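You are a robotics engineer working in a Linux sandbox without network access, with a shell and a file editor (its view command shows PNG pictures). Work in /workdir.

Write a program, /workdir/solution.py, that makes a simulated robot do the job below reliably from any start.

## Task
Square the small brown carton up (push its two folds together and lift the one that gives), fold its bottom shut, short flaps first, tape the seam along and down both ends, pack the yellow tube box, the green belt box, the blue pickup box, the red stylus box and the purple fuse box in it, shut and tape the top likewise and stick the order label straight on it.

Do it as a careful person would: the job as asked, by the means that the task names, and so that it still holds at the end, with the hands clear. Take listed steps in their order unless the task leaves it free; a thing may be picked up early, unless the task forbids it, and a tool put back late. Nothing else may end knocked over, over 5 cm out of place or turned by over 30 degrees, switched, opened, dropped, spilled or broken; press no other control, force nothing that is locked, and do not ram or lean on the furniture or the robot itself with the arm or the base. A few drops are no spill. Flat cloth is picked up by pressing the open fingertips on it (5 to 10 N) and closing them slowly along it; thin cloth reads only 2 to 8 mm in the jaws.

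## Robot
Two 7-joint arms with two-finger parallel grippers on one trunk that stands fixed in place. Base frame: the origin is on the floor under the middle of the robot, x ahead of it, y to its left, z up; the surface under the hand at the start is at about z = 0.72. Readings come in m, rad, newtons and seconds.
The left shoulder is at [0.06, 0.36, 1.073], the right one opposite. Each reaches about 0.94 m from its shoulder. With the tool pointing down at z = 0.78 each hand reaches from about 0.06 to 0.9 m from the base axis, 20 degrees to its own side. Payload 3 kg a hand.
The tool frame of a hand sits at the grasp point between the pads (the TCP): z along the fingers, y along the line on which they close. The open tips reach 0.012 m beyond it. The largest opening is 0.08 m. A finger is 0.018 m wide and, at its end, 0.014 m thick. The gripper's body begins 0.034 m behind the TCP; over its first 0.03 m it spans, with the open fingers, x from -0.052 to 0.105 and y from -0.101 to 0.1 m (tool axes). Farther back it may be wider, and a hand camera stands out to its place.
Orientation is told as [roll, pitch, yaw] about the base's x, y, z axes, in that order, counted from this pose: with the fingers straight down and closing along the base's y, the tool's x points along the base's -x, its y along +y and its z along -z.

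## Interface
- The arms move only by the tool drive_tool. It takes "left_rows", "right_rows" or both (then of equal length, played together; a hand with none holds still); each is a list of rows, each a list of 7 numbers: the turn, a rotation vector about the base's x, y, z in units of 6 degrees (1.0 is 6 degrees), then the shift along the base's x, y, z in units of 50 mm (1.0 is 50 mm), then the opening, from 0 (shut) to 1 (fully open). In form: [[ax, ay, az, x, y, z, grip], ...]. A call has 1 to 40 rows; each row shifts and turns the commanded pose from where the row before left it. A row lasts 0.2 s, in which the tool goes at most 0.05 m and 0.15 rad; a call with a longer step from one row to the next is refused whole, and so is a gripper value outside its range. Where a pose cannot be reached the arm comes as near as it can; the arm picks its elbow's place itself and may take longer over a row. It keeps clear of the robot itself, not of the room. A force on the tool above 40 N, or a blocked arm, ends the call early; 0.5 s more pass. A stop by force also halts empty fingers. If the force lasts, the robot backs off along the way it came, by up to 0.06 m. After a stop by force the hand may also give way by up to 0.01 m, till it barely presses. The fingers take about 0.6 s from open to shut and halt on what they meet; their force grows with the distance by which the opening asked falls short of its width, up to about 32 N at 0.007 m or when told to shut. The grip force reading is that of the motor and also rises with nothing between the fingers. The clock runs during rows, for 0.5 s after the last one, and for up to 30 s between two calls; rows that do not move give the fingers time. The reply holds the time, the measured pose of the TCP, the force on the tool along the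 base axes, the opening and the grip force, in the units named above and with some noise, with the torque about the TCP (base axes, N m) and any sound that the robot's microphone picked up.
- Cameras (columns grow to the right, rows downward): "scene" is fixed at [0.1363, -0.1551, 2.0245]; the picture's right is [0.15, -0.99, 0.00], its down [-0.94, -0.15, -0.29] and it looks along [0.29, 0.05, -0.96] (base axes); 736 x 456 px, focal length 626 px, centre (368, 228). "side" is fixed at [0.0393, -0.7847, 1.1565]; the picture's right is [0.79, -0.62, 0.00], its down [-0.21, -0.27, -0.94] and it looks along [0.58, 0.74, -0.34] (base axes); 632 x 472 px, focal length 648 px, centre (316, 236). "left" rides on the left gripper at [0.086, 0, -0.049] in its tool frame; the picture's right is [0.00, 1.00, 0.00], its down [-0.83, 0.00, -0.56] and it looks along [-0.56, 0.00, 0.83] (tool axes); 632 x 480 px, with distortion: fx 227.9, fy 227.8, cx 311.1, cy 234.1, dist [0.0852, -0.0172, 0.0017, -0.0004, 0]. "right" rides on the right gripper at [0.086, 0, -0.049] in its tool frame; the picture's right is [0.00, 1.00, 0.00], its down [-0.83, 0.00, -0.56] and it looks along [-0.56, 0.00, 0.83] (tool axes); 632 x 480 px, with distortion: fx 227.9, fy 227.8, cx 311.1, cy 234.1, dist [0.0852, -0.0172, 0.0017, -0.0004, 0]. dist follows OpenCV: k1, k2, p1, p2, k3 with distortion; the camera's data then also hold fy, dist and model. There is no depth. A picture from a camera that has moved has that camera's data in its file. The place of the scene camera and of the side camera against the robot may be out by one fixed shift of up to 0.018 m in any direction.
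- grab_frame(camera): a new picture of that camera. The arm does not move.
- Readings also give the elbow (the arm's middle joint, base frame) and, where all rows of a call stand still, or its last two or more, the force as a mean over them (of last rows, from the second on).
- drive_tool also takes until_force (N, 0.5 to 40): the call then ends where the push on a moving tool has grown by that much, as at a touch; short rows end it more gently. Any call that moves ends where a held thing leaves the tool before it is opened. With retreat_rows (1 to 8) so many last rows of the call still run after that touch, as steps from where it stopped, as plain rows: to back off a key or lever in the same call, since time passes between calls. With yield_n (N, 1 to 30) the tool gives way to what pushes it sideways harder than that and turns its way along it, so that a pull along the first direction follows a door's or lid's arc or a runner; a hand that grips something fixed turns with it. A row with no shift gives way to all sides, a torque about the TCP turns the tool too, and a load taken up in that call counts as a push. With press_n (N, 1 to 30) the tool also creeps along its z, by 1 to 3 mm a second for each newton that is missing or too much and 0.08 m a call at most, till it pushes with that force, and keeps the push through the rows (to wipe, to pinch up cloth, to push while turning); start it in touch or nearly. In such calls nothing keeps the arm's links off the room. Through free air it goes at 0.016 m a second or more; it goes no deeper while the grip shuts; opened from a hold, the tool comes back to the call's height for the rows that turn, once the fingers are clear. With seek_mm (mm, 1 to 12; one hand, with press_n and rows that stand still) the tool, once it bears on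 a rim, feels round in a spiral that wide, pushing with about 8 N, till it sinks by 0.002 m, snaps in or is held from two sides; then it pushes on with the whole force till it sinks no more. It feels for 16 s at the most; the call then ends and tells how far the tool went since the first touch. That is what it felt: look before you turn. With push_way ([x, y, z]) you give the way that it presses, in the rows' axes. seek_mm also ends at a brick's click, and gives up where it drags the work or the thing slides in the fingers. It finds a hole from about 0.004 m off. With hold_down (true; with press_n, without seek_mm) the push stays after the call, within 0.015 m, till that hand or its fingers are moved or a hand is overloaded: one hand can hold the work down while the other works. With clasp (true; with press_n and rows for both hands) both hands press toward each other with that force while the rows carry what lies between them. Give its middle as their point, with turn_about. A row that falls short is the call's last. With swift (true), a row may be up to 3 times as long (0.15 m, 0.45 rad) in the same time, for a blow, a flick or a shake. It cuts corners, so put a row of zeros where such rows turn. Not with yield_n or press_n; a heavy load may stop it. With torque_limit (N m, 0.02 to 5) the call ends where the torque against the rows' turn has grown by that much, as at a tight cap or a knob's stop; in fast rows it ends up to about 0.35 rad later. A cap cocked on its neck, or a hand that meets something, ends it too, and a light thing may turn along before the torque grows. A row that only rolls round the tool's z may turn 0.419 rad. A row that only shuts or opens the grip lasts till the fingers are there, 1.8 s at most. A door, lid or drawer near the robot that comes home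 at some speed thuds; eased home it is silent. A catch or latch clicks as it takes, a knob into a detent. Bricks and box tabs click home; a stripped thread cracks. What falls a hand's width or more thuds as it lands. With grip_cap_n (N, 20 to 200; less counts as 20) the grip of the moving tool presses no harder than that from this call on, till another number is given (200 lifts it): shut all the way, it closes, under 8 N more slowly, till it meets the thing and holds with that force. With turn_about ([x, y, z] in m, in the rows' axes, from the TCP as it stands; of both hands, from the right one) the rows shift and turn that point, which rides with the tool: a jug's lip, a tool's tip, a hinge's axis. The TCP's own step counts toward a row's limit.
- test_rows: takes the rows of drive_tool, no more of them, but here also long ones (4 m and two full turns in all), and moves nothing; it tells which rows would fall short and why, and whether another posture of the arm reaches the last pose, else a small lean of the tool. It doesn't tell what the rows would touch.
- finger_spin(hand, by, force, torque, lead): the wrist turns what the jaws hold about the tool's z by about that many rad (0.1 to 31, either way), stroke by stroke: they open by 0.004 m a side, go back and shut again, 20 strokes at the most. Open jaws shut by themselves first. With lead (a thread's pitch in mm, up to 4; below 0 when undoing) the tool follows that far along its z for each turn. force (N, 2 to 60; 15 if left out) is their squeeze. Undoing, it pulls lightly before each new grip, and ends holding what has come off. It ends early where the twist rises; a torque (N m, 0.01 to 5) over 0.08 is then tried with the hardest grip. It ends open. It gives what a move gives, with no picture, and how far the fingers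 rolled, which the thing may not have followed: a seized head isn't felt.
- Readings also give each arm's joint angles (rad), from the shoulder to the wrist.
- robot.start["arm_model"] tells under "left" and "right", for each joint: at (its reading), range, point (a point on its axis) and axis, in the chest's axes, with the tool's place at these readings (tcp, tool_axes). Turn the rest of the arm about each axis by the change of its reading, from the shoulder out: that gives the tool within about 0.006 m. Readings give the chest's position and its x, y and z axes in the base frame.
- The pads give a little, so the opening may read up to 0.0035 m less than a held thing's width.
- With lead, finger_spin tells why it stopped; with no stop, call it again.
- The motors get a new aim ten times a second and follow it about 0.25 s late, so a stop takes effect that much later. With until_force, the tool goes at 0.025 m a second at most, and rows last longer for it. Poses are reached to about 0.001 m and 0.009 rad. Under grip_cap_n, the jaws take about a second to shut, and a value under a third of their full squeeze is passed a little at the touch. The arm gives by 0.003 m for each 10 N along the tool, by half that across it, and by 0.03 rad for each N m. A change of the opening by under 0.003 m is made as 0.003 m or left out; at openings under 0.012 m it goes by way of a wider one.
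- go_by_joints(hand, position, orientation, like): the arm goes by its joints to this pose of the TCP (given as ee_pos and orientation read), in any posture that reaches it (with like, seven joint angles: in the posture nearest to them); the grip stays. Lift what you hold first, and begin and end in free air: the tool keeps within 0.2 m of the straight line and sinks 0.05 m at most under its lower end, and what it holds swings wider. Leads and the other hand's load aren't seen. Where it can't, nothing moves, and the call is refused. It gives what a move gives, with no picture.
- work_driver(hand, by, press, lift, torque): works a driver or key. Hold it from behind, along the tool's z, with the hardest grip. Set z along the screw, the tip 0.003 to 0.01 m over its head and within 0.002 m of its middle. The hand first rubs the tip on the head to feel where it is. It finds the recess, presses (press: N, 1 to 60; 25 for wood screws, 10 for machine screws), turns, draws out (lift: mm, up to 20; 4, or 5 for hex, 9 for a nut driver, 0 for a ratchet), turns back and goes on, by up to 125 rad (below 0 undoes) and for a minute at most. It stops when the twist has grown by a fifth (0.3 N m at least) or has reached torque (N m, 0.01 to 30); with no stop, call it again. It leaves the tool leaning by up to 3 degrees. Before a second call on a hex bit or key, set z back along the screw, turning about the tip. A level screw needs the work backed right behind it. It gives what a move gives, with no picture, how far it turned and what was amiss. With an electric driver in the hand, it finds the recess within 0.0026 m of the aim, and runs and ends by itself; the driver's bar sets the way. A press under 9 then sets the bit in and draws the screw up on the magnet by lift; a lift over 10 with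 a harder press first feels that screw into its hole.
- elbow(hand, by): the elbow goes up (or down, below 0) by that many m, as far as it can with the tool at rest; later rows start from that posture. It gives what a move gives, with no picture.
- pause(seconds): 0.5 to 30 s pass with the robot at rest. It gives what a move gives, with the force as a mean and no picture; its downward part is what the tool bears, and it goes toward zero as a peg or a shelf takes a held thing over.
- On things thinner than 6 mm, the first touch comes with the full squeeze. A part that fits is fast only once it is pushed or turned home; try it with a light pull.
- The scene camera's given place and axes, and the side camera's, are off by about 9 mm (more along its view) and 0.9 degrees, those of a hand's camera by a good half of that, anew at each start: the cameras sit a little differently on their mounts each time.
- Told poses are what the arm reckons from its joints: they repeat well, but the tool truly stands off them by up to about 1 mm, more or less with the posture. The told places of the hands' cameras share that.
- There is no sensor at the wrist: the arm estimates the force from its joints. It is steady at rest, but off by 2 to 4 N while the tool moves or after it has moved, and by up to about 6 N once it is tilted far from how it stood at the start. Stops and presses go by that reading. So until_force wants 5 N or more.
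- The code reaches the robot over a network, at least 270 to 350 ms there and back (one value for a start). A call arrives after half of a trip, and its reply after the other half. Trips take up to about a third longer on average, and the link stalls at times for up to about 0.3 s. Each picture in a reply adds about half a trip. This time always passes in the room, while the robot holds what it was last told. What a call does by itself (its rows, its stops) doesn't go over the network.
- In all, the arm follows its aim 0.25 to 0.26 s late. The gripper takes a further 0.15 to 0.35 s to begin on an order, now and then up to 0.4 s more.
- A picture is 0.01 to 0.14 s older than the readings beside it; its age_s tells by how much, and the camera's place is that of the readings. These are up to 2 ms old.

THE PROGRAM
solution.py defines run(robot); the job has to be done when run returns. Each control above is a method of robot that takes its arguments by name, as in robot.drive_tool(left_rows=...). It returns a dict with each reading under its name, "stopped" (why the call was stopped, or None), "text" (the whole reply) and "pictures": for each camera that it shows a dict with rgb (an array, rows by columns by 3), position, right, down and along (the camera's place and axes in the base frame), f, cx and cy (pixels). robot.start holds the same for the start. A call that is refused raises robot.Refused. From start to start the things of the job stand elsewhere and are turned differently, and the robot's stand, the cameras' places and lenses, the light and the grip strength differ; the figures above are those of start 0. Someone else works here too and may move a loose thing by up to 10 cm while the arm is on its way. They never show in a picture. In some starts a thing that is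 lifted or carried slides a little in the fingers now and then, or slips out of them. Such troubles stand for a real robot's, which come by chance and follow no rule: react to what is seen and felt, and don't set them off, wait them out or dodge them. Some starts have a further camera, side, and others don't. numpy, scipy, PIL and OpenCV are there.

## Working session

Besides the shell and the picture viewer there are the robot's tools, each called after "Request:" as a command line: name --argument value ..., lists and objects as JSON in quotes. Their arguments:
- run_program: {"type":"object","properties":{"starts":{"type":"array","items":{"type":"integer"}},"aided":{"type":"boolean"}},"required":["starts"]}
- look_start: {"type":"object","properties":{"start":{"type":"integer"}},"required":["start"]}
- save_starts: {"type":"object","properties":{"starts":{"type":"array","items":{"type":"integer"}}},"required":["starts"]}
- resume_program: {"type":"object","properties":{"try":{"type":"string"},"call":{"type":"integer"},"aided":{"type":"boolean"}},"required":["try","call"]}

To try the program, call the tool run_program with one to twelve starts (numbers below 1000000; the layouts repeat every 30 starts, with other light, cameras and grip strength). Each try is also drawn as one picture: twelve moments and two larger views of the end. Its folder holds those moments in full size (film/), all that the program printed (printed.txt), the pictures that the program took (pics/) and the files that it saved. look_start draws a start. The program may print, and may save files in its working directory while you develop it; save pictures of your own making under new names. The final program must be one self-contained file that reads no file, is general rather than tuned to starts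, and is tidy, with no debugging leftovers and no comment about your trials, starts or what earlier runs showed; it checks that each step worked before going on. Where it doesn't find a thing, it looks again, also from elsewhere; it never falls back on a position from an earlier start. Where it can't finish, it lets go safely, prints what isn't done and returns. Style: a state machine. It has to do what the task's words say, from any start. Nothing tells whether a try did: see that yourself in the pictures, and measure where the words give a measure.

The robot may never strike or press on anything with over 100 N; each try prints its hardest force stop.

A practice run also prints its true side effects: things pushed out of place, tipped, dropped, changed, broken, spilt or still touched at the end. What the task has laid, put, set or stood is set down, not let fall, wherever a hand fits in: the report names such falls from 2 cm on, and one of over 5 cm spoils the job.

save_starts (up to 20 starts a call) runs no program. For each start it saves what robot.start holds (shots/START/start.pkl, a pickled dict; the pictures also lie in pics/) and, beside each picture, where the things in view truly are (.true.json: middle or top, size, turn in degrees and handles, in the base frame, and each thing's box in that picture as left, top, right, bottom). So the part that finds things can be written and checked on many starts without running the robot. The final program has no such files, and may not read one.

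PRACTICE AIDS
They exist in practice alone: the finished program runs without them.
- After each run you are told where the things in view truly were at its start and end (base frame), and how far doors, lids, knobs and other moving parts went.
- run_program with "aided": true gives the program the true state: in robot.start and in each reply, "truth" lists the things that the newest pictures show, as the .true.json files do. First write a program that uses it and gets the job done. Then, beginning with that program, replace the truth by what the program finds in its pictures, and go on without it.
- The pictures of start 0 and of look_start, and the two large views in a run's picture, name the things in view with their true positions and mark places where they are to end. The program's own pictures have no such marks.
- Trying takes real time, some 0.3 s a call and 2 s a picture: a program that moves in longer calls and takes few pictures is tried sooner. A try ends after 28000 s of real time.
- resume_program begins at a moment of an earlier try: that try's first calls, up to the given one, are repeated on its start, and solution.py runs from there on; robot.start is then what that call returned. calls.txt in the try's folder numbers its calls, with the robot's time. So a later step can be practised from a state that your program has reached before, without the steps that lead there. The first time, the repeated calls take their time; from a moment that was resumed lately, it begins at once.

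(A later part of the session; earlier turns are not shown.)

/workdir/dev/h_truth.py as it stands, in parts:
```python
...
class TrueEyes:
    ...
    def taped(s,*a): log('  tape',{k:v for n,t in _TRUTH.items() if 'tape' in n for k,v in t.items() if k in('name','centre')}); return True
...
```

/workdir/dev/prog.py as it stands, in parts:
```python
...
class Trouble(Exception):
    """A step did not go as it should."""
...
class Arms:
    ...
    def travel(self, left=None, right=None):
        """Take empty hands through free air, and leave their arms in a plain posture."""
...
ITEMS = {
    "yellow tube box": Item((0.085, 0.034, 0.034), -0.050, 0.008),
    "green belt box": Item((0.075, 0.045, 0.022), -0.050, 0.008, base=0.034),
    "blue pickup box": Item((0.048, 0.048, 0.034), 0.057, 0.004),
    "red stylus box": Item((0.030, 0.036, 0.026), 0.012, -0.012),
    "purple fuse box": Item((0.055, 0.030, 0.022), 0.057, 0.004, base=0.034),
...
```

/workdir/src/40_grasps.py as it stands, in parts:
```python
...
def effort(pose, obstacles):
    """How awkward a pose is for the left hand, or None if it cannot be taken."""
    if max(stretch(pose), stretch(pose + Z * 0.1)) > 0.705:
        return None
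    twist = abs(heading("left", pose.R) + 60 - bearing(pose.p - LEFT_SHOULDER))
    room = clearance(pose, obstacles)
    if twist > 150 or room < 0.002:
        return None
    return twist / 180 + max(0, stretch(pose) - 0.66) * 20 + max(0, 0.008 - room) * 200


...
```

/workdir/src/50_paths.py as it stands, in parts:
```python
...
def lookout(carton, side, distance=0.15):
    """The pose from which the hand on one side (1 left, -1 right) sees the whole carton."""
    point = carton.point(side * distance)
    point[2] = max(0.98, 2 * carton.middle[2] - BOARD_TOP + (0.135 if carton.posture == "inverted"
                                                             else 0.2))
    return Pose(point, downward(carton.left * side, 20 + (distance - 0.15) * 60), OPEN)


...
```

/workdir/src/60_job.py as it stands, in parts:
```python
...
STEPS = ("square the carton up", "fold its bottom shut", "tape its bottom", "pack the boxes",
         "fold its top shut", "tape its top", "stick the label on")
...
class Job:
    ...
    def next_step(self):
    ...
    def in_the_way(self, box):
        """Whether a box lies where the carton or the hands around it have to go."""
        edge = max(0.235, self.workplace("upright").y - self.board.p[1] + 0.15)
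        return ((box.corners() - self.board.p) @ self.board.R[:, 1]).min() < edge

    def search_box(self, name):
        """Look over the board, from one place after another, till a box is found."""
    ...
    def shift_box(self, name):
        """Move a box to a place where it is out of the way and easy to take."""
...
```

```bash
cd /workdir; sed -n 1,330p src/60_job.py
```

```text
# ----------------------------------------------------------------------------------------- job

STEPS = ("square the carton up", "fold its bottom shut", "tape its bottom", "pack the boxes",
         "fold its top shut", "tape its top", "stick the label on")
TRIES = {"assess": 60, "pack": 12, "clear": 10, "fold_short": 7, "fold_long": 6, "tape": 5}
OTHER_TRIES = 4


class Job:
    """The state machine: each state is a method that returns the name of the next one."""

    def __init__(self, robot):
        self.arms, self.eyes = Arms(robot), Eyes(robot)
        self.board = self.carton = None
        self.boxes = {}         # where the boxes outside the carton were last seen
        self.packed = []
        self.done = set()
        self.gun_home = None    # the grasp on the gun where it first lay
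        self.gun_slide = None   # how far it has slid in the right hand, while that holds it

    def run(self, state):
        visits = Counter()
        while state != "finished":
            visits[state] += 1
            if visits[state] > TRIES.get(state, OTHER_TRIES):
                print(f"Giving up: '{state}' did not succeed.")
                break
            try:
                state = getattr(self, state)()
            except Trouble as trouble:
                print(f"In '{state}': {trouble}")
                self.withdraw()
                state = "assess" if self.carton else "survey"
        missing = [step for step in STEPS if step not in self.done]
        if missing:
            self.withdraw()
            print("Not done: " + "; ".join(missing) + ".")
        else:
            print("The carton is packed, taped and labelled.")

    # Looking

    def survey(self):
        """Find the board, calibrate the hand cameras on it, and find the carton and the boxes."""
        arms, eyes = self.arms, self.eyes
        arms.travel(Pose(vec(0.44, 0.14, 1.06), downward(-X), OPEN),
                    Pose(vec(0.44, -0.32, 1.06), downward(-X), OPEN))
        views = eyes.look(*HANDS)
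        board = eyes.find_board(views)
        if board is None:
            raise Trouble("the board is not in sight")
        middle = Carton("lying", *board.point(-0.02, 0.04, 0)[:2], 0, 88)
        arms.travel(lookout(middle, 1), lookout(middle, -1))
        views += eyes.look(*HANDS)
        arms.travel(Pose(board.point(-0.06, 0.25, 0.24), downward(-X), OPEN),
                    Pose(board.point(-0.09, -0.19, 0.25), downward(-X), OPEN))
        views += eyes.look(*HANDS)
        self.board, self.carton = eyes.calibrate(views, board)
        if self.carton is None:
            raise Trouble("the carton is not in sight")
        for name in ITEMS:
            self.boxes[name] = eyes.find_box(views, name, self.board)
        return self.next_step()

    def assess(self):
        """Look at the carton from both sides and choose what to do with it."""
        self.arms.travel(lookout(self.carton, 1), lookout(self.carton, -1))
        self.see_carton(*HANDS)
        return self.next_step()

    def see_carton(self, *cameras):
        views = self.eyes.look(*cameras)
        carton = self.eyes.find_carton(views, self.carton, self.board)
        if carton is None:
            raise Trouble("the carton is not in sight")
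        self.carton = carton
        return views

    def next_step(self):
        carton = self.carton
        short, long = carton.flaps[:2], carton.flaps[2:]
        if carton.posture == "lying":
            if any(box and self.in_the_way(box) for box in self.boxes.values()):
                return "clear"
            if abs(carton.skew) > 14:
                return "square"
            self.done.add(STEPS[0])
            return "stand"
        if carton.posture == "on end":
            return "set_upright"
        upright = carton.posture == "upright"
        if min(long) > 80:
            if STEPS[5 if upright else 2] not in self.done:
                return "inspect_tape"
            return "label" if upright else "tip_over"
        if upright and len(self.packed) < len(ITEMS):
            return "spread" if max(long) > -60 else "pack"
        return "fold_short" if min(short) < 50 else "fold_long"

    def withdraw(self):
        """Let go safely and take both hands up."""
        arms = self.arms
        for attempt in (self.return_gun, lambda: self.raise_hand("left"),
                        lambda: self.raise_hand("right")):
            try:
                attempt()
            except Trouble as trouble:
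                print(f"While withdrawing: {trouble}")
        arms.settle(*HANDS)

    def raise_hand(self, hand):
        pose = self.arms.aim[hand]
        free = pose.but(opening=min(OPEN, self.arms.width(hand) + 0.01), wait=0.2)
        clear = free.back(0.05).but(speed=SLOW, wait=0)
        above = clear.at_height(max(1.05, clear.p[2])).but(speed=FAST)
        self.arms.move(**{hand: [free, clear, above, above.but(R=downward(-X))]}, grip_cap_n=200)

    # Erecting

    def workplace(self, posture):
        """The carton at the place on the board where both arms get at it best."""
        x, y = self.board.p[:2]
        low = posture == "upright"      # a low carton has to be farther from the leaflet
        ahead = np.interp(x, [0.46, 0.51, 0.61], [-0.042, -0.05, -0.055] if low
                          else [-0.02, -0.042, -0.055])
        left = np.clip(np.interp(x, [0.51, 0.66], [0.04, -0.04]) - y, 0.02, 0.08)
        x, y, _ = self.board.point(ahead, left, 0)
        yaw = np.interp(x + 0.15 * y, [0.44, 0.555, 0.605], [114 if low else 121, 95, 86])
        return Carton(posture, x, y, yaw)

    def square(self):
        left, right = squaring_paths(self.carton)
        self.arms.move(left[:3], right[:3])
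        self.arms.move(left[3:], right[3:])
        shift = self.carton.left * WIDTH * (0.245 - sincos(self.carton.skew)[0] / 2)
        self.carton = replace(self.carton, x=self.carton.x + shift[0], y=self.carton.y + shift[1],
                              skew=5.0)
        return "assess"

    def pinch(self, path):
        """Follow a path with the left hand and shut it on a flap."""
        self.arms.move(path + [path[-1].but(opening=SHUT, wait=0.4)])
        if not 0.0015 < self.arms.width("left") < 0.006:
            raise Trouble("the flap is not between the fingers")

    def stand(self):
        """Take the lying carton by its upper bottom flap and stand it on its head."""
        carton, goal = self.carton, self.workplace("inverted")
        goal.yaw += 4       # folding the short flaps turns it back
        start, R = carton.middle, carton.R
        s, c = sincos(carton.skew)
        grasp = Pose(start + R @ vec(WIDTH / 2 * c + CARD / 2, -WIDTH / 2 * s, HEIGHT / 2 + 0.048),
                     frame(-R[:, 2], R[:, 1]), 0.048)
        over = Pose(grasp.p + vec(-0.07, 0, 0.1), rot(R[:, 1], 45) @ grasp.R, 0.048)
        self.arms.move([Pose(over.p + vec(0.05, 0.1, 0.06), downward(-X), 0.048)],
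                       [lookout(goal, -1, 0.3)])
        self.arms.unwind("left", over + Z * 0.03, ELBOW_AHEAD)
        self.pinch([grasp.back(0.05), grasp.but(speed=0.08)])

        def held(pitch, share, z, **how):
            Q = rot(Z, (goal.yaw - carton.yaw) * share) @ rot(R[:, 1], pitch)
            place = start + (goal.middle - start) * min(1, pitch / 90)
            return carried(grasp, start, vec(place[0], place[1], z), Q, **how)

        low = goal.middle[2]
        down = held(90, 1, low, speed=GENTLE)
        self.arms.move([held(0, 0, start[2] + 0.04, speed=SLOW), held(20, 0.05, 0.88),
                        held(45, 0.15, 0.89), held(70, 0.3, 0.88), held(90, 0.45, 0.868),
                        held(90, 1, 0.865), held(90, 1, low + 0.012, speed=SLOW), down,
                        down.but(opening=0.032, wait=0.2), (down + Z * 0.07).but(speed=0.15)])
        self.carton = replace(goal, skew=carton.skew)
        return "assess"

    def tip_over(self):
        """Tilt the taped carton away, pinch the flap that rises, and lay the carton on its end."""
        arms, carton, tilt = self.arms, self.carton, 27
        left, near = carton.left, carton.near
        foot = vec(carton.x, carton.y, BOARD_TOP)
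        edge, Q = foot - near * 0.099, rot(left, tilt)

        def pressing(angle, press, **how):
            point = edge + rot(left, angle) @ (near * 0.028 - left * 0.01 + Z * (0.157 - press))
            return tip(point, downward(-near), 0.048, x=-FINGER_EDGE, **how)

        grasp = Pose(edge + Q @ near * 0.196 + left * LONG_HINGE - near * 0.028 - Z * 0.011,
                     frame(-near, Z), 0.032)
        over = Pose(grasp.p + near * 0.06 + Z * 0.15, rot(left, 45) @ grasp.R, 0.032)
        arms.move([Pose(over.p + Z * 0.07 + left * 0.05, downward(azimuth(carton.yaw - 45))), over,
                   grasp.back(0.08) + Z * 0.03, grasp.back(0.08)],
                  [None, pressing(0, -0.12) - left * 0.1, pressing(0, -0.06)])
        arms.move(right=[pressing(0, -0.012, speed=0.08, wait=0.2)])
        arms.settle("right")
        arms.move(right=[pressing(0, 0.004, speed=GENTLE, wait=0.2)])
        arms.move(right=[pressing(angle, 0.004, speed=0.06) for angle in (3, 6, 10, 15, 20, 24, tilt)])
        self.pinch([grasp.back(0.04).but(speed=0.15), grasp.but(speed=0.06)])
        goal = self.workplace("on end")
        start = edge + Q @ (foot + Z * 0.0785 - edge)
        end = goal.middle

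        def held(angle, place, **how):
            share = (angle - tilt) / (90 - tilt)
            R = rot(Z, wrap(goal.yaw - carton.yaw) * share) @ rot(left, angle - tilt)
            return carried(grasp, start, place, R, **how)

        down = held(90, end, speed=GENTLE)
        arms.move([None, None, held(tilt, start + Z * 0.02), held(60, end + Z * 0.055),
                   held(90, end + Z * 0.03), held(90, end + Z * 0.012), down,
                   down.but(opening=0.032, wait=0.2), down.back(0.06).but(speed=0.15)],
                  [pressing(tilt, 0) + Z * 0.05 - left * 0.02, lookout(carton, -1, 0.3)])
        x, y, _ = end - goal.near * 0.0335
        self.carton = replace(goal, x=x, y=y, skew=-carton.skew)
        return "set_upright"

    def set_upright(self):
        """Pinch a top flap of the carton that lies on its end and stand it on its bottom."""
        carton, goal = self.carton, self.workplace("upright")
        left, near = carton.left, carton.near
        start, end = carton.middle + near * 0.0335, goal.middle + Z * 0.0335
        grasp = Pose(start + near * 0.063 + left * LONG_HINGE + Z * 0.019,
                     rot(left, 10) @ frame(-near, Z), 0.048)

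        def held(angle, place, **how):
            R = rot(Z, wrap(goal.yaw - carton.yaw) * angle / 90) @ rot(left, angle)
            return carried(grasp, start, place, R, **how)

        self.pinch([carried(grasp.back(0.065), start, start + Z * 0.06, rot(left, 20),
                            opening=0.048), grasp.back(0.055), grasp.but(speed=0.08)])
        down = held(90, end, speed=GENTLE)
        self.arms.move([held(0, start + Z * 0.04), held(45, (start + end) / 2 + Z * 0.063),
                        held(90, end + Z * 0.055), held(90, end + Z * 0.012), down,
                        down.but(opening=0.024, wait=0.2), down.back(0.1).but(speed=0.15)])
        self.carton = replace(goal, skew=carton.skew)
        return "assess"

    # Flaps

    def fold_short(self):
        carton = self.carton
        peak, hold = (106, 3.0) if carton.posture == "upright" else (120, 1.0)
        side = 1 if carton.y > -0.1 or carton.x < 0.54 else -1
        worker, other = HANDS[::side]
        self.arms.move(**{other: [lookout(carton, -side, 0.28)]})
        for end, angle in ((-1, carton.flaps[1]), (1, carton.flaps[0])):
            if angle < 50:
                self.arms.move(**{worker: short_flap_path(carton, side, end, peak, hold)})
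        self.carton = replace(carton, flaps=(62, 62) + carton.flaps[2:])
        return "assess"

    def fold_long(self):
        """Fold the long flaps over the short ones, one hand always holding down what is shut."""
        arms, carton = self.arms, self.carton
        left, upright = carton.left, carton.posture == "upright"
        if upright:
            rising = sweeping_path(carton, -1, 58, lambda angle: np.interp(
                angle, [-70, -20, 30], [0.05, 0, -0.048]))
            shutting = [long_flap_push(carton, -1, angle, -0.048, 0.052) for angle in (72, 86)]
            shutting.append(long_flap_push(carton, -1, 90, -0.048, 0.052, -0.004, GENTLE))
            pinning = sweeping_path(carton, 1, 60, lambda angle: -0.03)
            pinning += [long_flap_push(carton, 1, 30, -0.03, gap=0.02, speed=FAST),
                        Pose(carton.point(0.17, 0.05, 0.13), downward(azimuth(carton.yaw + 45), 5)),
                        seam_pin(carton, -25, 0.06) + left * 0.02, seam_pin(carton, -25, 0.04),
                        seam_pin(carton, -25, 0.004, speed=SLOW)]
            pinning += [seam_pin(carton, angle, speed=SLOW) for angle in (0, 20, 40, 60, 75, 87)]
            pinning.append(seam_pin(carton, 90, -0.007, speed=GENTLE))
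        else:
            rising = dragging_path(carton, -1, 60)
            shutting = [long_flap_drag(carton, -1, angle) for angle in (75, 88)]
            pinning = dragging_path(carton, 1, 90) + [long_flap_drag(carton, 1, 90, 0.0065, GENTLE)]
        hold = tip(carton.point(0.029, 0, 0.001 - SHORT_DROP), downward(left, 12), OPEN,
                   x=FINGER_EDGE, speed=0.08)
        arms.move([(hold + Z * 0.1).but(speed=FAST), (hold + Z * 0.04).but(speed=0.15), hold], rising)
        arms.move([(hold + Z * 0.04 + left * 0.005).but(speed=FAST),
                   (hold + Z * 0.1 + left * 0.05).but(speed=FAST)], [None, None] + shutting)
        arms.move(pinning)
        lifted = (shutting[-1] + Z * 0.03 - left * 0.01).but(speed=SLOW)
        arms.move(right=[lifted, (lifted + Z * 0.09 - left * 0.12).but(speed=FAST),
                         lookout(carton, -1, 0.2)])
        arms.settle("right")
        self.carton = replace(carton, flaps=(90, 90, 90, 90))
        self.see_carton("right")
        if min(self.carton.flaps[2:]) < 80:
            raise Trouble("the long flaps are not shut")
        self.done.add(STEPS[4 if upright else 1])
        return "tape"

    def spread(self):
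        carton = self.carton
        self.arms.move(spreading_path(carton, 1), spreading_path(carton, -1))
        self.carton = replace(carton, flaps=carton.flaps[:2] + (-85, -85))
        return "assess"

    # Tape

    def take_gun(self):
        """Grip the handle with a finger against the roll, which braces the gun in the hand."""
        arms = self.arms
        arms.travel(right=Pose(self.board.point(-0.03, -0.3, 0.22), downward(-X), OPEN))
        gun = self.eyes.find_gun(self.eyes.look("right"), self.board)
        if gun is None:
            raise Trouble("the tape gun is not in sight")
        grasp = Pose(gun.p, gun.R @ downward(-X), 0.044)
        self.gun_home = self.gun_home or grasp.but(opening=None)
        behind, grasp = grasp - grasp.R[:, 0] * 0.008, grasp + grasp.R[:, 0] * 0.001
        arms.move(right=[behind + Z * 0.1, behind + Z * 0.02, behind.but(speed=0.04),
                         grasp.but(speed=GENTLE), grasp.but(opening=SHUT, wait=0.4)])
        if abs(arms.width("right") - 0.022) > 0.004:
            raise Trouble("the gun's handle is not between the fingers")
        self.gun_slide = np.zeros(3)
        lifting = gun_lifting(grasp)
        arms.move(right=lifting + [lifting[-1].at_height(1.0) + X * 0.02, self.gun_beside()])

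    def gun_beside(self):
        pose = gun_pose(self.carton, 0, 0, 0.05, 90, FAST) - self.carton.left * 0.22
        return pose.at_height(max(1.0, pose.p[2]))

    def see_gun_in_hand(self):
        """Measure how far the gun has slid in the fingers."""
        slide = self.eyes.find_slide(self.eyes.look("right"), self.arms.pose("right"))
        if slide is None:
            raise Trouble("the gun does not lie straight in the hand")
        self.gun_slide = slide

    def return_gun(self):
        """Lay the gun back in its place, if the right hand has it."""
        arms, slide, self.gun_slide = self.arms, self.gun_slide, None
        if slide is None or arms.width("right") < 0.01:
            return
        home = self.gun_home - self.gun_home.R @ slide
        now, beside = arms.aim["right"].but(opening=None), self.gun_beside()
        steep, *lowering = [pose + Z * 0.001 for pose in gun_lifting(home)[::-1]]
```

```bash
cd /workdir; sed -n 330,600p src/60_job.py; cat dev/h_log.py dev/h_truth.py dev/h_opt.py dev/data.py
```

```text
        steep, *lowering = [pose + Z * 0.001 for pose in gun_lifting(home)[::-1]]
        down = (home + Z * 0.001).but(speed=GENTLE, wait=0.2)
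        path = [steep.at_height(1.0).but(speed=FAST) + X * 0.02, steep + Z * 0.012,
                steep.but(speed=GENTLE)]
        if (now.p - beside.p) @ self.carton.left > 0.05:
            path = [now.at_height(beside.p[2] + 0.03).but(speed=SLOW), beside] + path
        arms.move(right=path + lowering + [down, down.but(opening=0.044), home + Z * 0.2])
        arms.unwind("right", Pose(home.p + vec(-0.04, 0.04, 0.28), downward(-X)))

    def tape(self):
        """Run the gun up the far end, along the seam and down the near end, and cut the tape."""
        arms, carton = self.arms, self.carton

        def at(*place, **how):
            return gun_pose(carton, self.gun_slide, *place, **how)

        if arms.aim["left"].p[2] > carton.rim + 0.04:
            arms.move([seam_pin(carton, 90, 0.1), seam_pin(carton, 90, 0.015),
                       seam_pin(carton, 90, -0.007, speed=GENTLE)])
        for again in (True, True, False):
            self.take_gun()
            arms.move(right=[at(-0.135, 0.04, 100, speed=FAST, wait=0.2)])
            self.see_gun_in_hand()
            if not again or self.gun_slide[0] < 0.003:
                break
            self.return_gun()
        for press in (0.014, 0.025, 0.04):      # the roller has to press hard to lay tape
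            wall = press - END_WALL
            arms.move(right=[at(-0.128, -0.03, 100, speed=0.12), at(-0.124, -0.068, 100, speed=SLOW),
                             at(wall, -0.068, 100, speed=GENTLE, wait=0.4), at(wall, -0.035, 100)])
            if "rip" in arms.heard:
                break
        else:
            raise Trouble("the tape did not catch")
        arms.move(right=[at(wall, -0.008, 100), at(-0.105, 0.016, 100), at(-0.088, 0.016, 88),
                         at(-0.085, 0.009, 87, speed=GENTLE), at(-0.05, 0.009, 86)])
        pin = arms.aim["left"].but(opening=OPEN)
        arms.move([pin + Z * 0.05, pin + Z * 0.07 + carton.left * 0.14,
                   side_pin(carton, 0.05) + carton.left * 0.04, None,
                   side_pin(carton, 0.01, speed=SLOW), side_pin(carton, -0.006, speed=GENTLE)],
                  [None, None, None, at(0.04, 0.0085, 85, speed=SLOW)])
        wall = END_WALL - 0.009
        arms.move(right=[at(0.097, 0.008, 82), at(0.112, 0.009, 72), at(0.125, 0.002, 52, speed=SLOW),
                         at(0.123, -0.012, 30, speed=SLOW, wait=0.2)])
        arms.move(right=[at(wall, -0.02, 30, speed=GENTLE), at(wall, -0.057, 30, speed=0.03, wait=0.2)])
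        arms.move(right=[at(0.114, -0.061, 44), at(0.118, -0.064, 53, wait=0.4)])
        arms.move(right=[at(0.16, -0.045, 55, speed=0.15), at(0.16, 0.1, 80, speed=0.15)])
        arms.move([side_pin(carton, 0.06) + carton.left * 0.03], [None, self.gun_beside()])
        arms.travel(lookout(carton, 1, 0.2))
        self.return_gun()
        return "inspect_tape"

    def inspect_tape(self):
        """Look at the seam and at both ends."""
        carton = self.carton
        poses = []
        for side in (1, -1):
            way = unit(carton.left * 0.6 - carton.near) * side
            poses.append(Pose(carton.point(0, 0, 0.14) + way * 0.15, downward(way), OPEN))
        self.arms.travel(*poses)
        views = self.see_carton(*HANDS)
        if min(self.carton.flaps[2:]) < 80 or not self.eyes.taped(views, self.carton):
            raise Trouble("the tape does not hold")
        self.done.add(STEPS[5 if carton.posture == "upright" else 2])
        self.arms.travel(lookout(carton, 1), lookout(carton, -1))
        return self.next_step()

    # Boxes

    def obstacles(self, but, carton=None):
        others = [box for name, box in self.boxes.items() if box and name != but]
        return furniture(self.board) + (carton or self.carton).panels() + others

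    def in_the_way(self, box):
        """Whether a box lies where the carton or the hands around it have to go."""
        edge = max(0.235, self.workplace("upright").y - self.board.p[1] + 0.15)
        return ((box.corners() - self.board.p) @ self.board.R[:, 1]).min() < edge

    def search_box(self, name):
        """Look over the board, from one place after another, till a box is found."""
        for x, y in ((-0.06, 0.28), (0.05, 0.4), (-0.16, 0.4), (0.0, 0.1), (-0.12, -0.05)):
            self.arms.travel(Pose(self.board.point(x, y, 0.3), downward(-X), OPEN))
            box = self.eyes.find_box(self.eyes.look("left"), name, self.board)
            if box:
                self.boxes[name] = box
                return box
        raise Trouble(f"the {name} is not in sight")

    def hover(self, name, grips):
        """Go above a box with the best of some grips that the arm can take, and look at it again.

        Returns that grip, or None if there is none.
        """
        for _ in range(3):
            box = self.boxes[name] or self.search_box(name)
            for grip in ranked(grips(box), box, self.obstacles(name))[:12]:
                pose = grip.pose(box)
                above = pose.back(0.09)
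                path = [above.at_height(max(above.p[2], 0.95)), above]
                if self.arms.reaches("left", path + [pose]):
                    break
            else:
                return None
            self.arms.move(path)
            self.arms.settle("left")
            seen = self.eyes.find_box(self.eyes.look("left"), name, self.board, box)
            self.boxes[name] = seen
            if seen and np.abs(seen.corners() - box.corners()).max() < 0.012:
                return grip
            self.arms.move(path[:1])
        raise Trouble(f"the {name} is not where it was seen")

    def pick(self, name, grip):
        """Take the box under the left hand and lift it."""
        arms, box = self.arms, self.boxes[name]
        pose = grip.pose(box)
        arms.move([pose.back(grip.depth + 0.014)])
        self.boxes[name] = None
        if arms.move([pose.but(speed=GENTLE)], until_force=8):
            raise Trouble(f"the fingers met something at the {name}")
        arms.move([pose.but(opening=SHUT, wait=0.4)], grip_cap_n=20)
        if abs(arms.width("left") - grip.width(box)) > 0.006:
            raise Trouble(f"the {name} is not between the fingers")
        arms.move([Pose(pose.p + Z * 0.03, pose.R, speed=SLOW), Pose(pose.p, pose.R).at_height(0.93)])

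    def put(self, pose):
        """Set the box in the left hand down, and rise from it."""
        arms = self.arms
        arms.move([(pose + Z * 0.02).but(speed=0.15)])
        arms.move([pose.but(speed=GENTLE)], until_force=7)
        free = arms.aim["left"].but(opening=arms.width("left") + 0.01)
        arms.move([free.but(wait=0.2), free.back(0.03).but(speed=SLOW),
                   free.back(0.03).at_height(0.96)], grip_cap_n=200)

    def parking(self, name, box, grip):
        """Free places beside the work for a held box, as it would lie there, the best first."""
        later = replace(self.workplace("upright"), flaps=(0, 0, -80, -80))
        obstacles = self.obstacles(name) + later.panels()
        level = replace(grip, roll=0.0, depth=grip.depth - grip.width(box) / 2
                        * abs(sincos(grip.roll)[0]))
        places = []
        for x, y, yaw in itertools.product((-0.1, -0.04, 0.02, 0.08), (0.31, 0.46), (0, -90, 180)):
            z = box.size[2] / 2 + (0 if y < BOARD_SIZE[1] / 2 else TABLE_TOP - BOARD_TOP)
            spot = Block(self.board.point(x, y, z), rot(Z, yaw - 90 * grip.quarter_turns + 180),
                         box.size)
            gap = min(block.distance(spot.p) for block in obstacles[2:]) - max(box.size) / 2
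            if gap < 0.025 or self.in_the_way(spot):
                continue
            cost = effort(level.pose(spot), obstacles)
            if cost is not None and ranked(packing_grips(spot, ITEMS[name])
                                           or moving_grips(spot)[:1], spot, obstacles):
                places.append((cost + np.linalg.norm(spot.p - box.p), spot))
        return [(spot, level.pose(spot)) for _, spot in sorted(places, key=lambda pair: pair[0])]

    def shift_box(self, name):
        """Move a box to a place where it is out of the way and easy to take."""
        grip = self.hover(name, moving_grips)
        if grip is None:
            raise Trouble(f"there is no way to take the {name}")
        places = self.parking(name, self.boxes[name], grip)
        if not places:
            raise Trouble(f"there is no free place for the {name}")
        self.pick(name, grip)
        spot, pose = places[0]
        pose = (pose + Z * 0.001).but(opening=None)
        self.arms.move([pose.at_height(0.93)])
        self.put(pose)
        self.boxes[name] = spot

    def clear(self):
        """Move the boxes out of the space that the work needs."""
        self.arms.move(right=[lookout(self.carton, -1, 0.3).but(R=downward(-X))])
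        for name, box in self.boxes.items():
            if box and self.in_the_way(box):
                self.shift_box(name)
        return "assess"

    def pack(self):
        """Put the next box in its place in the carton."""
        arms = self.arms
        name = next(name for name in ITEMS if name not in self.packed)
        item = ITEMS[name]
        if np.linalg.norm(arms.aim["right"].p - lookout(self.carton, -1, 0.25).p) > 0.03:
            arms.move(right=[lookout(self.carton, -1, 0.25)])
        grip = self.hover(name, lambda box: packing_grips(box, item))
        if grip is None:
            self.shift_box(name)
            return "pack"

        def place(carton):
            reach = packing_reach(item)
            z = BOARD_TOP + 2 * CARD + item.base + item.size[2] + 0.001 - grip.depth + FINGER_TIP
            pose = Pose(carton.point(item.left, reach), downward(carton.near * -np.sign(reach)))
            return pose.at_height(max(z, carton.rim - 0.031))

        self.pick(name, grip)
        arms.move([place(self.carton).at_height(0.94)])
        arms.settle("left")
        self.see_carton("right", "left")
        self.put(place(self.carton))
        arms.settle("left")
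        if not self.eyes.shows_inside(self.eyes.look("left"), self.carton, name):
            raise Trouble(f"the {name} is not in the carton")
        self.packed.append(name)
        if len(self.packed) < len(ITEMS):
            return "pack"
        self.done.add(STEPS[3])
        return "assess"

    # Label

    def label(self):
        """Lay the label beside the seam with the right hand and press it on with the left."""
        arms, carton = self.arms, self.carton
        left, near = carton.left, carton.near
        arms.travel(right=Pose(self.board.point(-0.02, -0.208, 0.24), downward(-Y), OPEN))
        label = self.eyes.find_label(self.eyes.look("right"), self.board)
        if label is None:
            raise Trouble("the label is not in sight")
        R = label.R @ rot(Y, 50) @ frame(X, -Y)
        grasp = tip(label.point(-0.033, 0, 0.001), R, 0.032)
        shut = grasp.but(opening=SHUT, speed=0.02)
        arms.move(right=[grasp.back(0.06) + Z * 0.05, grasp.back(0.03).but(speed=SLOW),
                         grasp.but(speed=0.05, wait=0.2)])
        arms.move(right=[shut.but(wait=0.4), shut + vec(0.002, 0, 0.004),
                         (shut + vec(0.005, 0, 0.01)).but(wait=0.4)])
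        middle, (s, c) = carton.point(0.036, 0, 0.002), sincos(50)
        R = frame(-near * c - Z * s, -left)

        def laying(angle, up=0.0, **how):
            sine, cosine = sincos(angle)
            return tip(middle - near * 0.045 + 0.06 * (near * cosine + Z * sine)
                       + 0.019 * (near * c + Z * s) + Z * up, R, **how)

        way = unit(left - near)
        pin = tip(middle - near * 0.028, downward(way, 35), SHUT, x=FINGER_EDGE)
        arms.move([None, None, pin + way * 0.12 + Z * 0.12, pin + way * 0.07 + Z * 0.07],
                  [(shut + vec(0.01, 0, 0.035)).but(speed=0.06),
                   (shut + vec(-0.05, 0, 0.12)).but(speed=0.15), laying(55, 0.05), laying(55, 0.008)])
        laid = laying(2, speed=0.06, wait=0.2)
        arms.move([None] * 5 + [(pin + way * 0.005 + Z * 0.012).but(speed=SLOW),
                                (pin - Z * 0.004).but(speed=GENTLE, wait=0.2)],
                  [laying(angle, speed=0.06) for angle in (55, 40, 25, 12)] + [laid])
        free = laid.but(opening=0.01, speed=0.02, wait=0.4)
        arms.move(right=[free] + [free + near * d + Z * 0.002 for d in (0.006, 0.012, 0.025)]
                  + [(free + near * 0.04 + Z * 0.02).but(speed=0.06, wait=0),
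                     (free + near * 0.04 + Z * 0.15 - left * 0.2).but(speed=FAST, wait=0)])
        path = [pin + Z * 0.025]
        for along in (0.0, 0.03):
            press = tip(middle + near * along, downward(left), SHUT)
            path += [press + Z * 0.02, (press + Z * 0.008).but(speed=SLOW),
                     (press - Z * 0.003).but(speed=0.012, wait=0.4),
                     (press + Z * 0.02).but(speed=SLOW)]
        arms.move(path + [path[-1] + Z * 0.08])
        return "inspect_label"

    def inspect_label(self):
        self.arms.travel(lookout(self.carton, 1), lookout(self.carton, -1))
        views = self.see_carton(*HANDS)
        if not self.eyes.labelled(views, self.carton):
            raise Trouble("the label is not straight on the carton")
        self.done.add(STEPS[6])
        return "finished"


def run(robot):
    Job(robot).run("survey")


# ---- dev: logging, state saving, resuming
import pickle as _pk, base64 as _b64, time as _time
_LOG=open('log.txt','w'); _SAVED=[]; _GRABS=[]; _TRUTH={}
def log(*a): print(*a,file=_LOG,flush=True)
def _flat(o):
    if isinstance(o,(Block,Carton,Pose)): return (type(o).__name__,{k:_flat(v) for k,v in vars(o).items()})
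    if isinstance(o,dict): return {k:_flat(v) for k,v in o.items()}
    return o
def _unflat(o):
    if isinstance(o,tuple) and len(o)==2 and o[0] in ('Block','Carton','Pose'): return globals()[o[0]](**{k:_unflat(v) for k,v in o[1].items()})
    if isinstance(o,dict): return {k:_unflat(v) for k,v in o.items()}
    return o
def _angles(T):
    o=[]
    for t in T:
        n=t['name']
        if n=='small brown carton': o.insert(0,f"C{t['centre']}y{t['yaw']:.0f}t{t['tilt']}")
        elif 'now' in t and 'carton' in n: o.append(''.join(w[0] for w in n.split()[3:])+f"{t['now']:.0f}")
    return ' '.join(sorted(o)).replace(', ',',')
class Spy:
    def __init__(s,robot): s._r=robot; s.start=robot.start; s.Refused=robot.Refused; s.t=robot.start.get('t',0); s.n=0; s.job=None; s.state=''; s.see(robot.start)
    def see(s,r):
        for t in r.get('truth',[]): _TRUTH[t['name']]=dict(t,seen=s.n)
    def __getattr__(s,name):
        f=getattr(s._r,name)
        def call(**k):
            s.n+=1
            try: r=f(**k)
            except s.Refused as e: log('  #%d'%s.n,name,'REFUSED',e); raise
            s.t=r.get('t',s.t); s.see(r)
            if name=='grab_frame':
                j=s.job; _GRABS.append(dict(n=s.n,cam=k['camera'],state=s.state,t=s.t,truth=dict(_TRUTH),carton=_flat(j.carton),aim=_flat(j.arms.aim),packed=list(j.packed),done=set(j.done)))
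                _pk.dump(_GRABS,open('grabs.pkl','wb'))
            elif name=='test_rows':
                if 'fall short' in r['text']: log('  #%d'%s.n,'test:',r['text'][:150].replace('\n',' '))
            else:
                extra=[l[:170] for l in r['text'].split('\n') if l.startswith('heard') or 'reach' in l]
                hs=[h for h in HANDS if h+'_rows' in k or k.get('hand')==h]
                log('  #%d t%.0f'%(s.n,s.t),name[:5],*[f"{h[0]}{r[h+'_ee_pos']}F{np.round(r[h+'_wrist_force']).astype(int).tolist()}w{r[h+'_gripper_width']}".replace(', ',',') for h in hs],r['stopped'] or '',*extra,_angles(r.get('truth',[])))
            return r
        return call
_KEEP=('board','carton','boxes','packed','done','gun_home','gun_slide')
def _traced(name):
    f=getattr(Job,name)
    def g(self):
        spy=self.arms.robot; spy.state=name
        _SAVED.append(dict(n=spy.n,t=spy.t,state=name,aim=_flat(self.arms.aim),eyes=_flat({k:v for k,v in vars(self.eyes).items() if k!='robot'}),truth=dict(_TRUTH),**{k:_pk.loads(_pk.dumps(_flat(getattr(self,k)))) for k in _KEEP}))
        _pk.dump(_SAVED,open('states.pkl','wb'))
        c=self.carton
        log('[%d] %s t=%.0f'%(len(_SAVED)-1,name,spy.t),c and '%s %.3f %.3f y%.1f s%.0f %s'%(c.posture,c.x,c.y,c.yaw,c.skew,np.round(c.flaps).astype(int)))
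        if name==STOP_AT[0] and (STOP_AT[1] is None or c.posture==STOP_AT[1]): raise SystemExit
        try: return f(self)
        except Trouble as e:
            log('  TROUBLE',e); _TROUBLES.append(e)
            if len(_TROUBLES)>MAX_TROUBLES:
                for cam in ('scene','left','right'): spy.grab_frame(camera=cam)
                print('stop at',name,e); raise SystemExit
            raise
    setattr(Job,name,g)
for _n in 'survey assess clear square stand fold_short fold_long tape inspect_tape tip_over set_upright spread pack label inspect_label shift'.split():
    if hasattr(Job,_n): _traced(_n)
_move0=Arms.move
def _move(self,left=None,right=None,**o):
    r=_move0(self,left,right,**o); j=self.robot.job; out=[]
    for h,p in zip(HANDS,(left,right)):
        if p:
            m,a=self.pose(h),self.aim[h]; out.append(h[0]+'e'+str(np.round((m.p-a.p)*1000,1).tolist())+str(np.round(np.degrees(rotvec(m.R@a.R.T)),1).tolist()))
    if j.gun_slide is not None and right:
        m=self.pose('right'); c=j.carton; d=m.p+m.R@(ROLLER+j.gun_slide)-c.point(); g=_TRUTH.get('red tape gun')
        out.append('roller l%.1f n%.1f u%.1f'%(d@c.left*1000,d@c.near*1000,d[2]*1000))
        F=self.force('right'); out.append('Fn%.1f Fz%.1f Tz%.2f'%(F@c.near,F[2],vec(*self.reading['right_ft_torque'])@m.R[:,2]))
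        if g['seen']==self.robot.n: out.append('gun'+str(np.round((vec(*g['centre'])-m.p)@m.R*1000).astype(int).tolist()))
    log('  #%d ~'%self.robot.n,' '.join(out).replace(', ',','))
    return r
def _stepwise(self,left=None,right=None,**o):
    if self.robot.state not in STEPWISE or o: return _move(self,left,right,**o)
    for a,b in itertools.zip_longest(left or [],right or []):
        if a or b: _move(self,a and [a],b and [b])
Arms.move=_stepwise; STEPWISE=()
STOP_AT=(None,None); MAX_TROUBLES=0; _TROUBLES=[]; RESUME=None
def run(robot):
    spy=Spy(robot); j=spy.job=Job(spy); first='survey'
    if RESUME:
        S=_pk.loads(_b64.b64decode(RESUME)); first=S['state']; spy.n=S['n']; j.arms.aim=_unflat(S['aim']); vars(j.eyes).update(_unflat(S['eyes']))
        for k,v in S['truth'].items(): _TRUTH.setdefault(k,v)
        for k in _KEEP: setattr(j,k,_unflat(S[k]))
        if 'true_carton' in globals() and j.carton and j.carton.posture!='on end': j.carton=true_carton(_TRUTH,j.carton)
    try: j.run(first)
    except SystemExit: pass
    log('END t=%.0f'%spy.t)


# ---- dev: truth-driven eyes
def true_carton(T,e):
    C=T['small brown carton']; f=vec(*C['centre']); W=[t for n,t in T.items() if n.endswith(' wall')]; w=max(W,key=lambda t:t['seen'])
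    th=180-w['now'] if w['name'].endswith('back wall') else w['now']
    posture='lying' if f[2]<0.745 else 'upright' if f[2]<0.79 else 'inverted' if abs(f[2]-0.8415)<0.004 else 'on end'
    if posture=='lying':
        yaw=wrap(C['yaw']+90,180); m=f-azimuth(yaw+90)*0.0675*sincos(th)[1]
        return Carton(posture,m[0],m[1],yaw,90-th)
    y0=e.yaw if e and e.posture!='lying' else 100; yaw=y0+wrap(C['yaw']+90-y0,180); sk=(90-th)*(1 if posture=='inverted' else -1); L=azimuth(yaw); N=np.cross(Z,L)
    c=f+0.069*L-N*0.069*math.tan(math.radians(sk)); fl=list(e.flaps if e else (0,0,0,0)); end='top' if posture=='upright' else 'bottom'
    for n,t in T.items():
        if n.endswith(end+' flap') and t['seen']>=C['seen']-2:
            d=vec(*t['pivot'])-c; a,b=d@N,d@L; fl[(0 if a>0 else 1) if abs(a)>abs(b) else (2 if b>0 else 3)]=t['now']
    if min(fl[2:])>75: fl[:2]=90,90
    return Carton(posture,c[0],c[1],yaw,sk,tuple(fl))
def true_board(T):
    if 'packing job board' in T: t=T['packing job board']; return Block(vec(*t['centre'][:2],0.73),rot(Z,t['yaw']+90))
    return Block(vec(*T['label feeder']['centre'][:2],0.73)-[0.101,-0.208,0],np.eye(3))
def true_box(T,name,board):
    t=T[name]; R=rot(Z,t['yaw']); p=vec(*t['centre'])
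    if 3<t['tilt']<60:
        d=p-board.p; out=X*np.sign(d[0]) if abs(d[0])-0.165>abs(d[1])-0.39 else Y*np.sign(d[1]); R=rot(np.cross(Z,out),t['tilt'])@R
    return Block(p,R,vec(*t['size']))
class TrueEyes:
    def __init__(s,robot): s.robot=robot
    def look(s,*cams):
        if len(cams)==2: s.robot.grab_frame(camera='scene')
        return [s.robot.grab_frame(camera=c)['pictures'][c] for c in cams]
    def find_board(s,v): return true_board(_TRUTH)
    def calibrate(s,v,b): return true_board(_TRUTH),true_carton(_TRUTH,None)
    def find_carton(s,v,e,b): return true_carton(_TRUTH,e)
    def find_box(s,v,name,board,expected=None):
        if name not in _TRUTH or _TRUTH[name]['seen']<s.robot.n-10: return None
        b=true_box(_TRUTH,name,board)
        if expected:
            alts=[Block(b.p,b.R@rot(Z,90*k),b.size[[k%2,1-k%2,2]]) for k in range(4)]
            b=min((a for a in alts if np.abs(a.size-expected.size).max()<0.002),key=lambda a:np.abs(a.R-expected.R).sum(),default=b)
        return b
    def find_gun(s,v,b):
        t=_TRUTH['red tape gun']; R=rot(Z,t['yaw']-180); return Block(vec(*t['centre'])+R@vec(0.028,0.016,0.015),R)
    def find_slide(s,v,m):
        g=(vec(*_TRUTH['red tape gun']['centre'])-m.p)@m.R; log('  slide',np.round(g*1000,1),_TRUTH['red tape gun']['seen'],s.robot.n); return vec(g[0]-0.028,0,0)
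    def find_label(s,v,b):
        t=_TRUTH['order label']; return Block(vec(*t['centre']),rot(Z,t['yaw']+90))
    def taped(s,*a): log('  tape',{k:v for n,t in _TRUTH.items() if 'tape' in n for k,v in t.items() if k in('name','centre')}); return True
    def labelled(s,v,c): log('  label',_TRUTH['order label']); return True
    def shows_inside(s,v,c,name):
        t=_TRUTH[name]; d=vec(*t['centre'])-c.point(); log('  packed',name,'near %.3f left %.3f z %.3f yaw %.0f tilt %.0f'%(d@c.near,d@c.left,t['centre'][2],wrap(t['yaw']-c.yaw-90,180),t['tilt'])); return abs(d@c.near)<0.1 and abs(d@c.left)<0.07
Eyes=TrueEyes

STOP_AT=('tip_over',None); MAX_TROUBLES=2
"""Recorded pictures with the truth at that time."""
import sys,glob,pickle,json,cv2,numpy as np
def pic(p):
    P=json.load(open(p[:-4]+'.json')); P['rgb']=cv2.imread(p)[...,::-1].copy(); return P
def grabs(d):
    G=pickle.load(open(d+'/grabs.pkl','rb')); P=sorted(p for p in glob.glob(d+'/pics/*.png') if '/000_' not in p)
    for g,p in zip(G,P): g['path']=p; assert p.endswith(g['cam']+'.png'),(p,g['cam'])
    return [g for g in G if 'path' in g]
def runs(*pre): return [d for p in pre for d in sorted(glob.glob('/workdir/runs/'+p+'*'))]
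```

```bash
cd /workdir; python3 - <<'E'
import re
p='src/60_job.py'; s=open(p).read()
s=s.replace('''            if any(box and self.in_the_way(box) for box in self.boxes.values()):''','''            if any(box is None or self.in_the_way(box) for box in self.boxes.values()):''')
s=s.replace('''        for name, box in self.boxes.items():
            if box and self.in_the_way(box):
                self.shift_box(name)''','''        for name in ITEMS:
            if self.in_the_way(self.boxes[name] or self.search_box(name)):
                self.shift_box(name)''')
s=s.replace('''        if min(self.carton.flaps[2:]) < 80 or not self.eyes.taped(views, self.carton):
            raise Trouble("the tape does not hold")
        self.done.add(STEPS[5 if carton.posture == "upright" else 2])
        self.arms.travel(lookout(carton, 1), lookout(carton, -1))
        return self.next_step()
''','''        self.arms.travel(lookout(carton, 1), lookout(carton, -1))
        if min(self.carton.flaps[2:]) > 80:
            if not self.eyes.taped(views, self.carton):
                print("The tape is not complete; laying another strip.")
                return "tape"
            self.done.add(STEPS[5 if carton.posture == "upright" else 2])
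        return self.next_step()
''')
open(p,'w').write(s)
p='src/40_grasps.py'; s=open(p).read()
s=s.replace("> 0.705:","> 0.72:")
open(p,'w').write(s)
E
echo "STOP_AT=(None,None); MAX_TROUBLES=3" > dev/h_opt.py; ./build.sh dev/h_log.py dev/h_truth.py dev/h_opt.py; cat tools/t.py tools/it.py tools/s.sh tools/g.py
```

```text
"""t.py RUN [nth]: compact log of the tape state"""
import sys,glob,re
for d in sorted(glob.glob('/workdir/runs/'+sys.argv[1]+'*')):
    L=re.sub(r'\n  #\d+ ~',' |',open(d+'/log.txt').read()).split('\n['); S=[s for s in L if re.match(r'\[?\d+\] tape ',s)]
    for s in (S if len(sys.argv)<3 else S[int(sys.argv[2]):][:1]):
        print(d.split('/')[-1],s.split('\n')[0])
        for l in s.split('\n')[1:]:
            if not l.startswith('  #'): print(l[:150]); continue
            g=lambda p: ' '.join(re.findall(p,l))
            if 'roller' in l or 'stopped' in l or 'reach' in l or 'left_' in l or ' l[' in l: print('  ',g(r' (t\d+) '),g(r' l\[[^]]*\](F\[[^]]*\])'),g(r'roller l\S+ (.*)'),g(r'r\[[^]]*\]F\[[^]]*\](w\S+)'),g(r'C\[\S+'),g(r'heard: ([a-z, ]*)'),g(r'stopped.{60}'),g(r'\w+ hand out of reach.{100}'))
"""it.py RUN: crops of the inspect_tape pictures"""
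import sys,glob,pickle,cv2,numpy as np
sys.path.insert(0,'/workdir'); from tools.mont import mont
ims=[]
for d in sorted(glob.glob('/workdir/runs/'+sys.argv[1]+'*')):
    G=pickle.load(open(d+'/grabs.pkl','rb')); P=sorted(p for p in glob.glob(d+'/pics/*.png') if '/000_' not in p)
    for g,p in zip(G,P):
        if g['state']=='inspect_tape' and g['cam']!='scene':
            i=cv2.imread(p)[150:370,215:435].astype(float); i=np.clip(i*150/np.percentile(i,80),0,255).astype(np.uint8); i=cv2.resize(i,None,fx=1.3,fy=1.3,interpolation=cv2.INTER_CUBIC)
            cv2.putText(i,d.split('_')[-1]+' '+p.split('/')[-1][:-4],(3,14),0,0.5,(0,255,255),1); ims.append(i)
mont(ims,'/workdir/v/a.png',min(6,len(ims)))
#!/bin/bash
for d in /workdir/runs/$1*; do echo "== ${d##*/}"; grep -v '^  #' $d/log.txt | grep -v '\] assess' | cut -c1-${2:-130}; done
"""g.py RUN [state]: list the pictures of a run with their states"""
import sys,glob,pickle
d=glob.glob('/workdir/runs/'+sys.argv[1]+'*')[0]; G=pickle.load(open(d+'/grabs.pkl','rb')); P=sorted(p for p in glob.glob(d+'/pics/*.png') if '/000_' not in p)
print(' '.join(f"{p.split('/')[-1][:-4]}:{g['state']}" for g,p in zip(G,P) if len(sys.argv)<3 or g['state'] in sys.argv[2].split(',')))
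```

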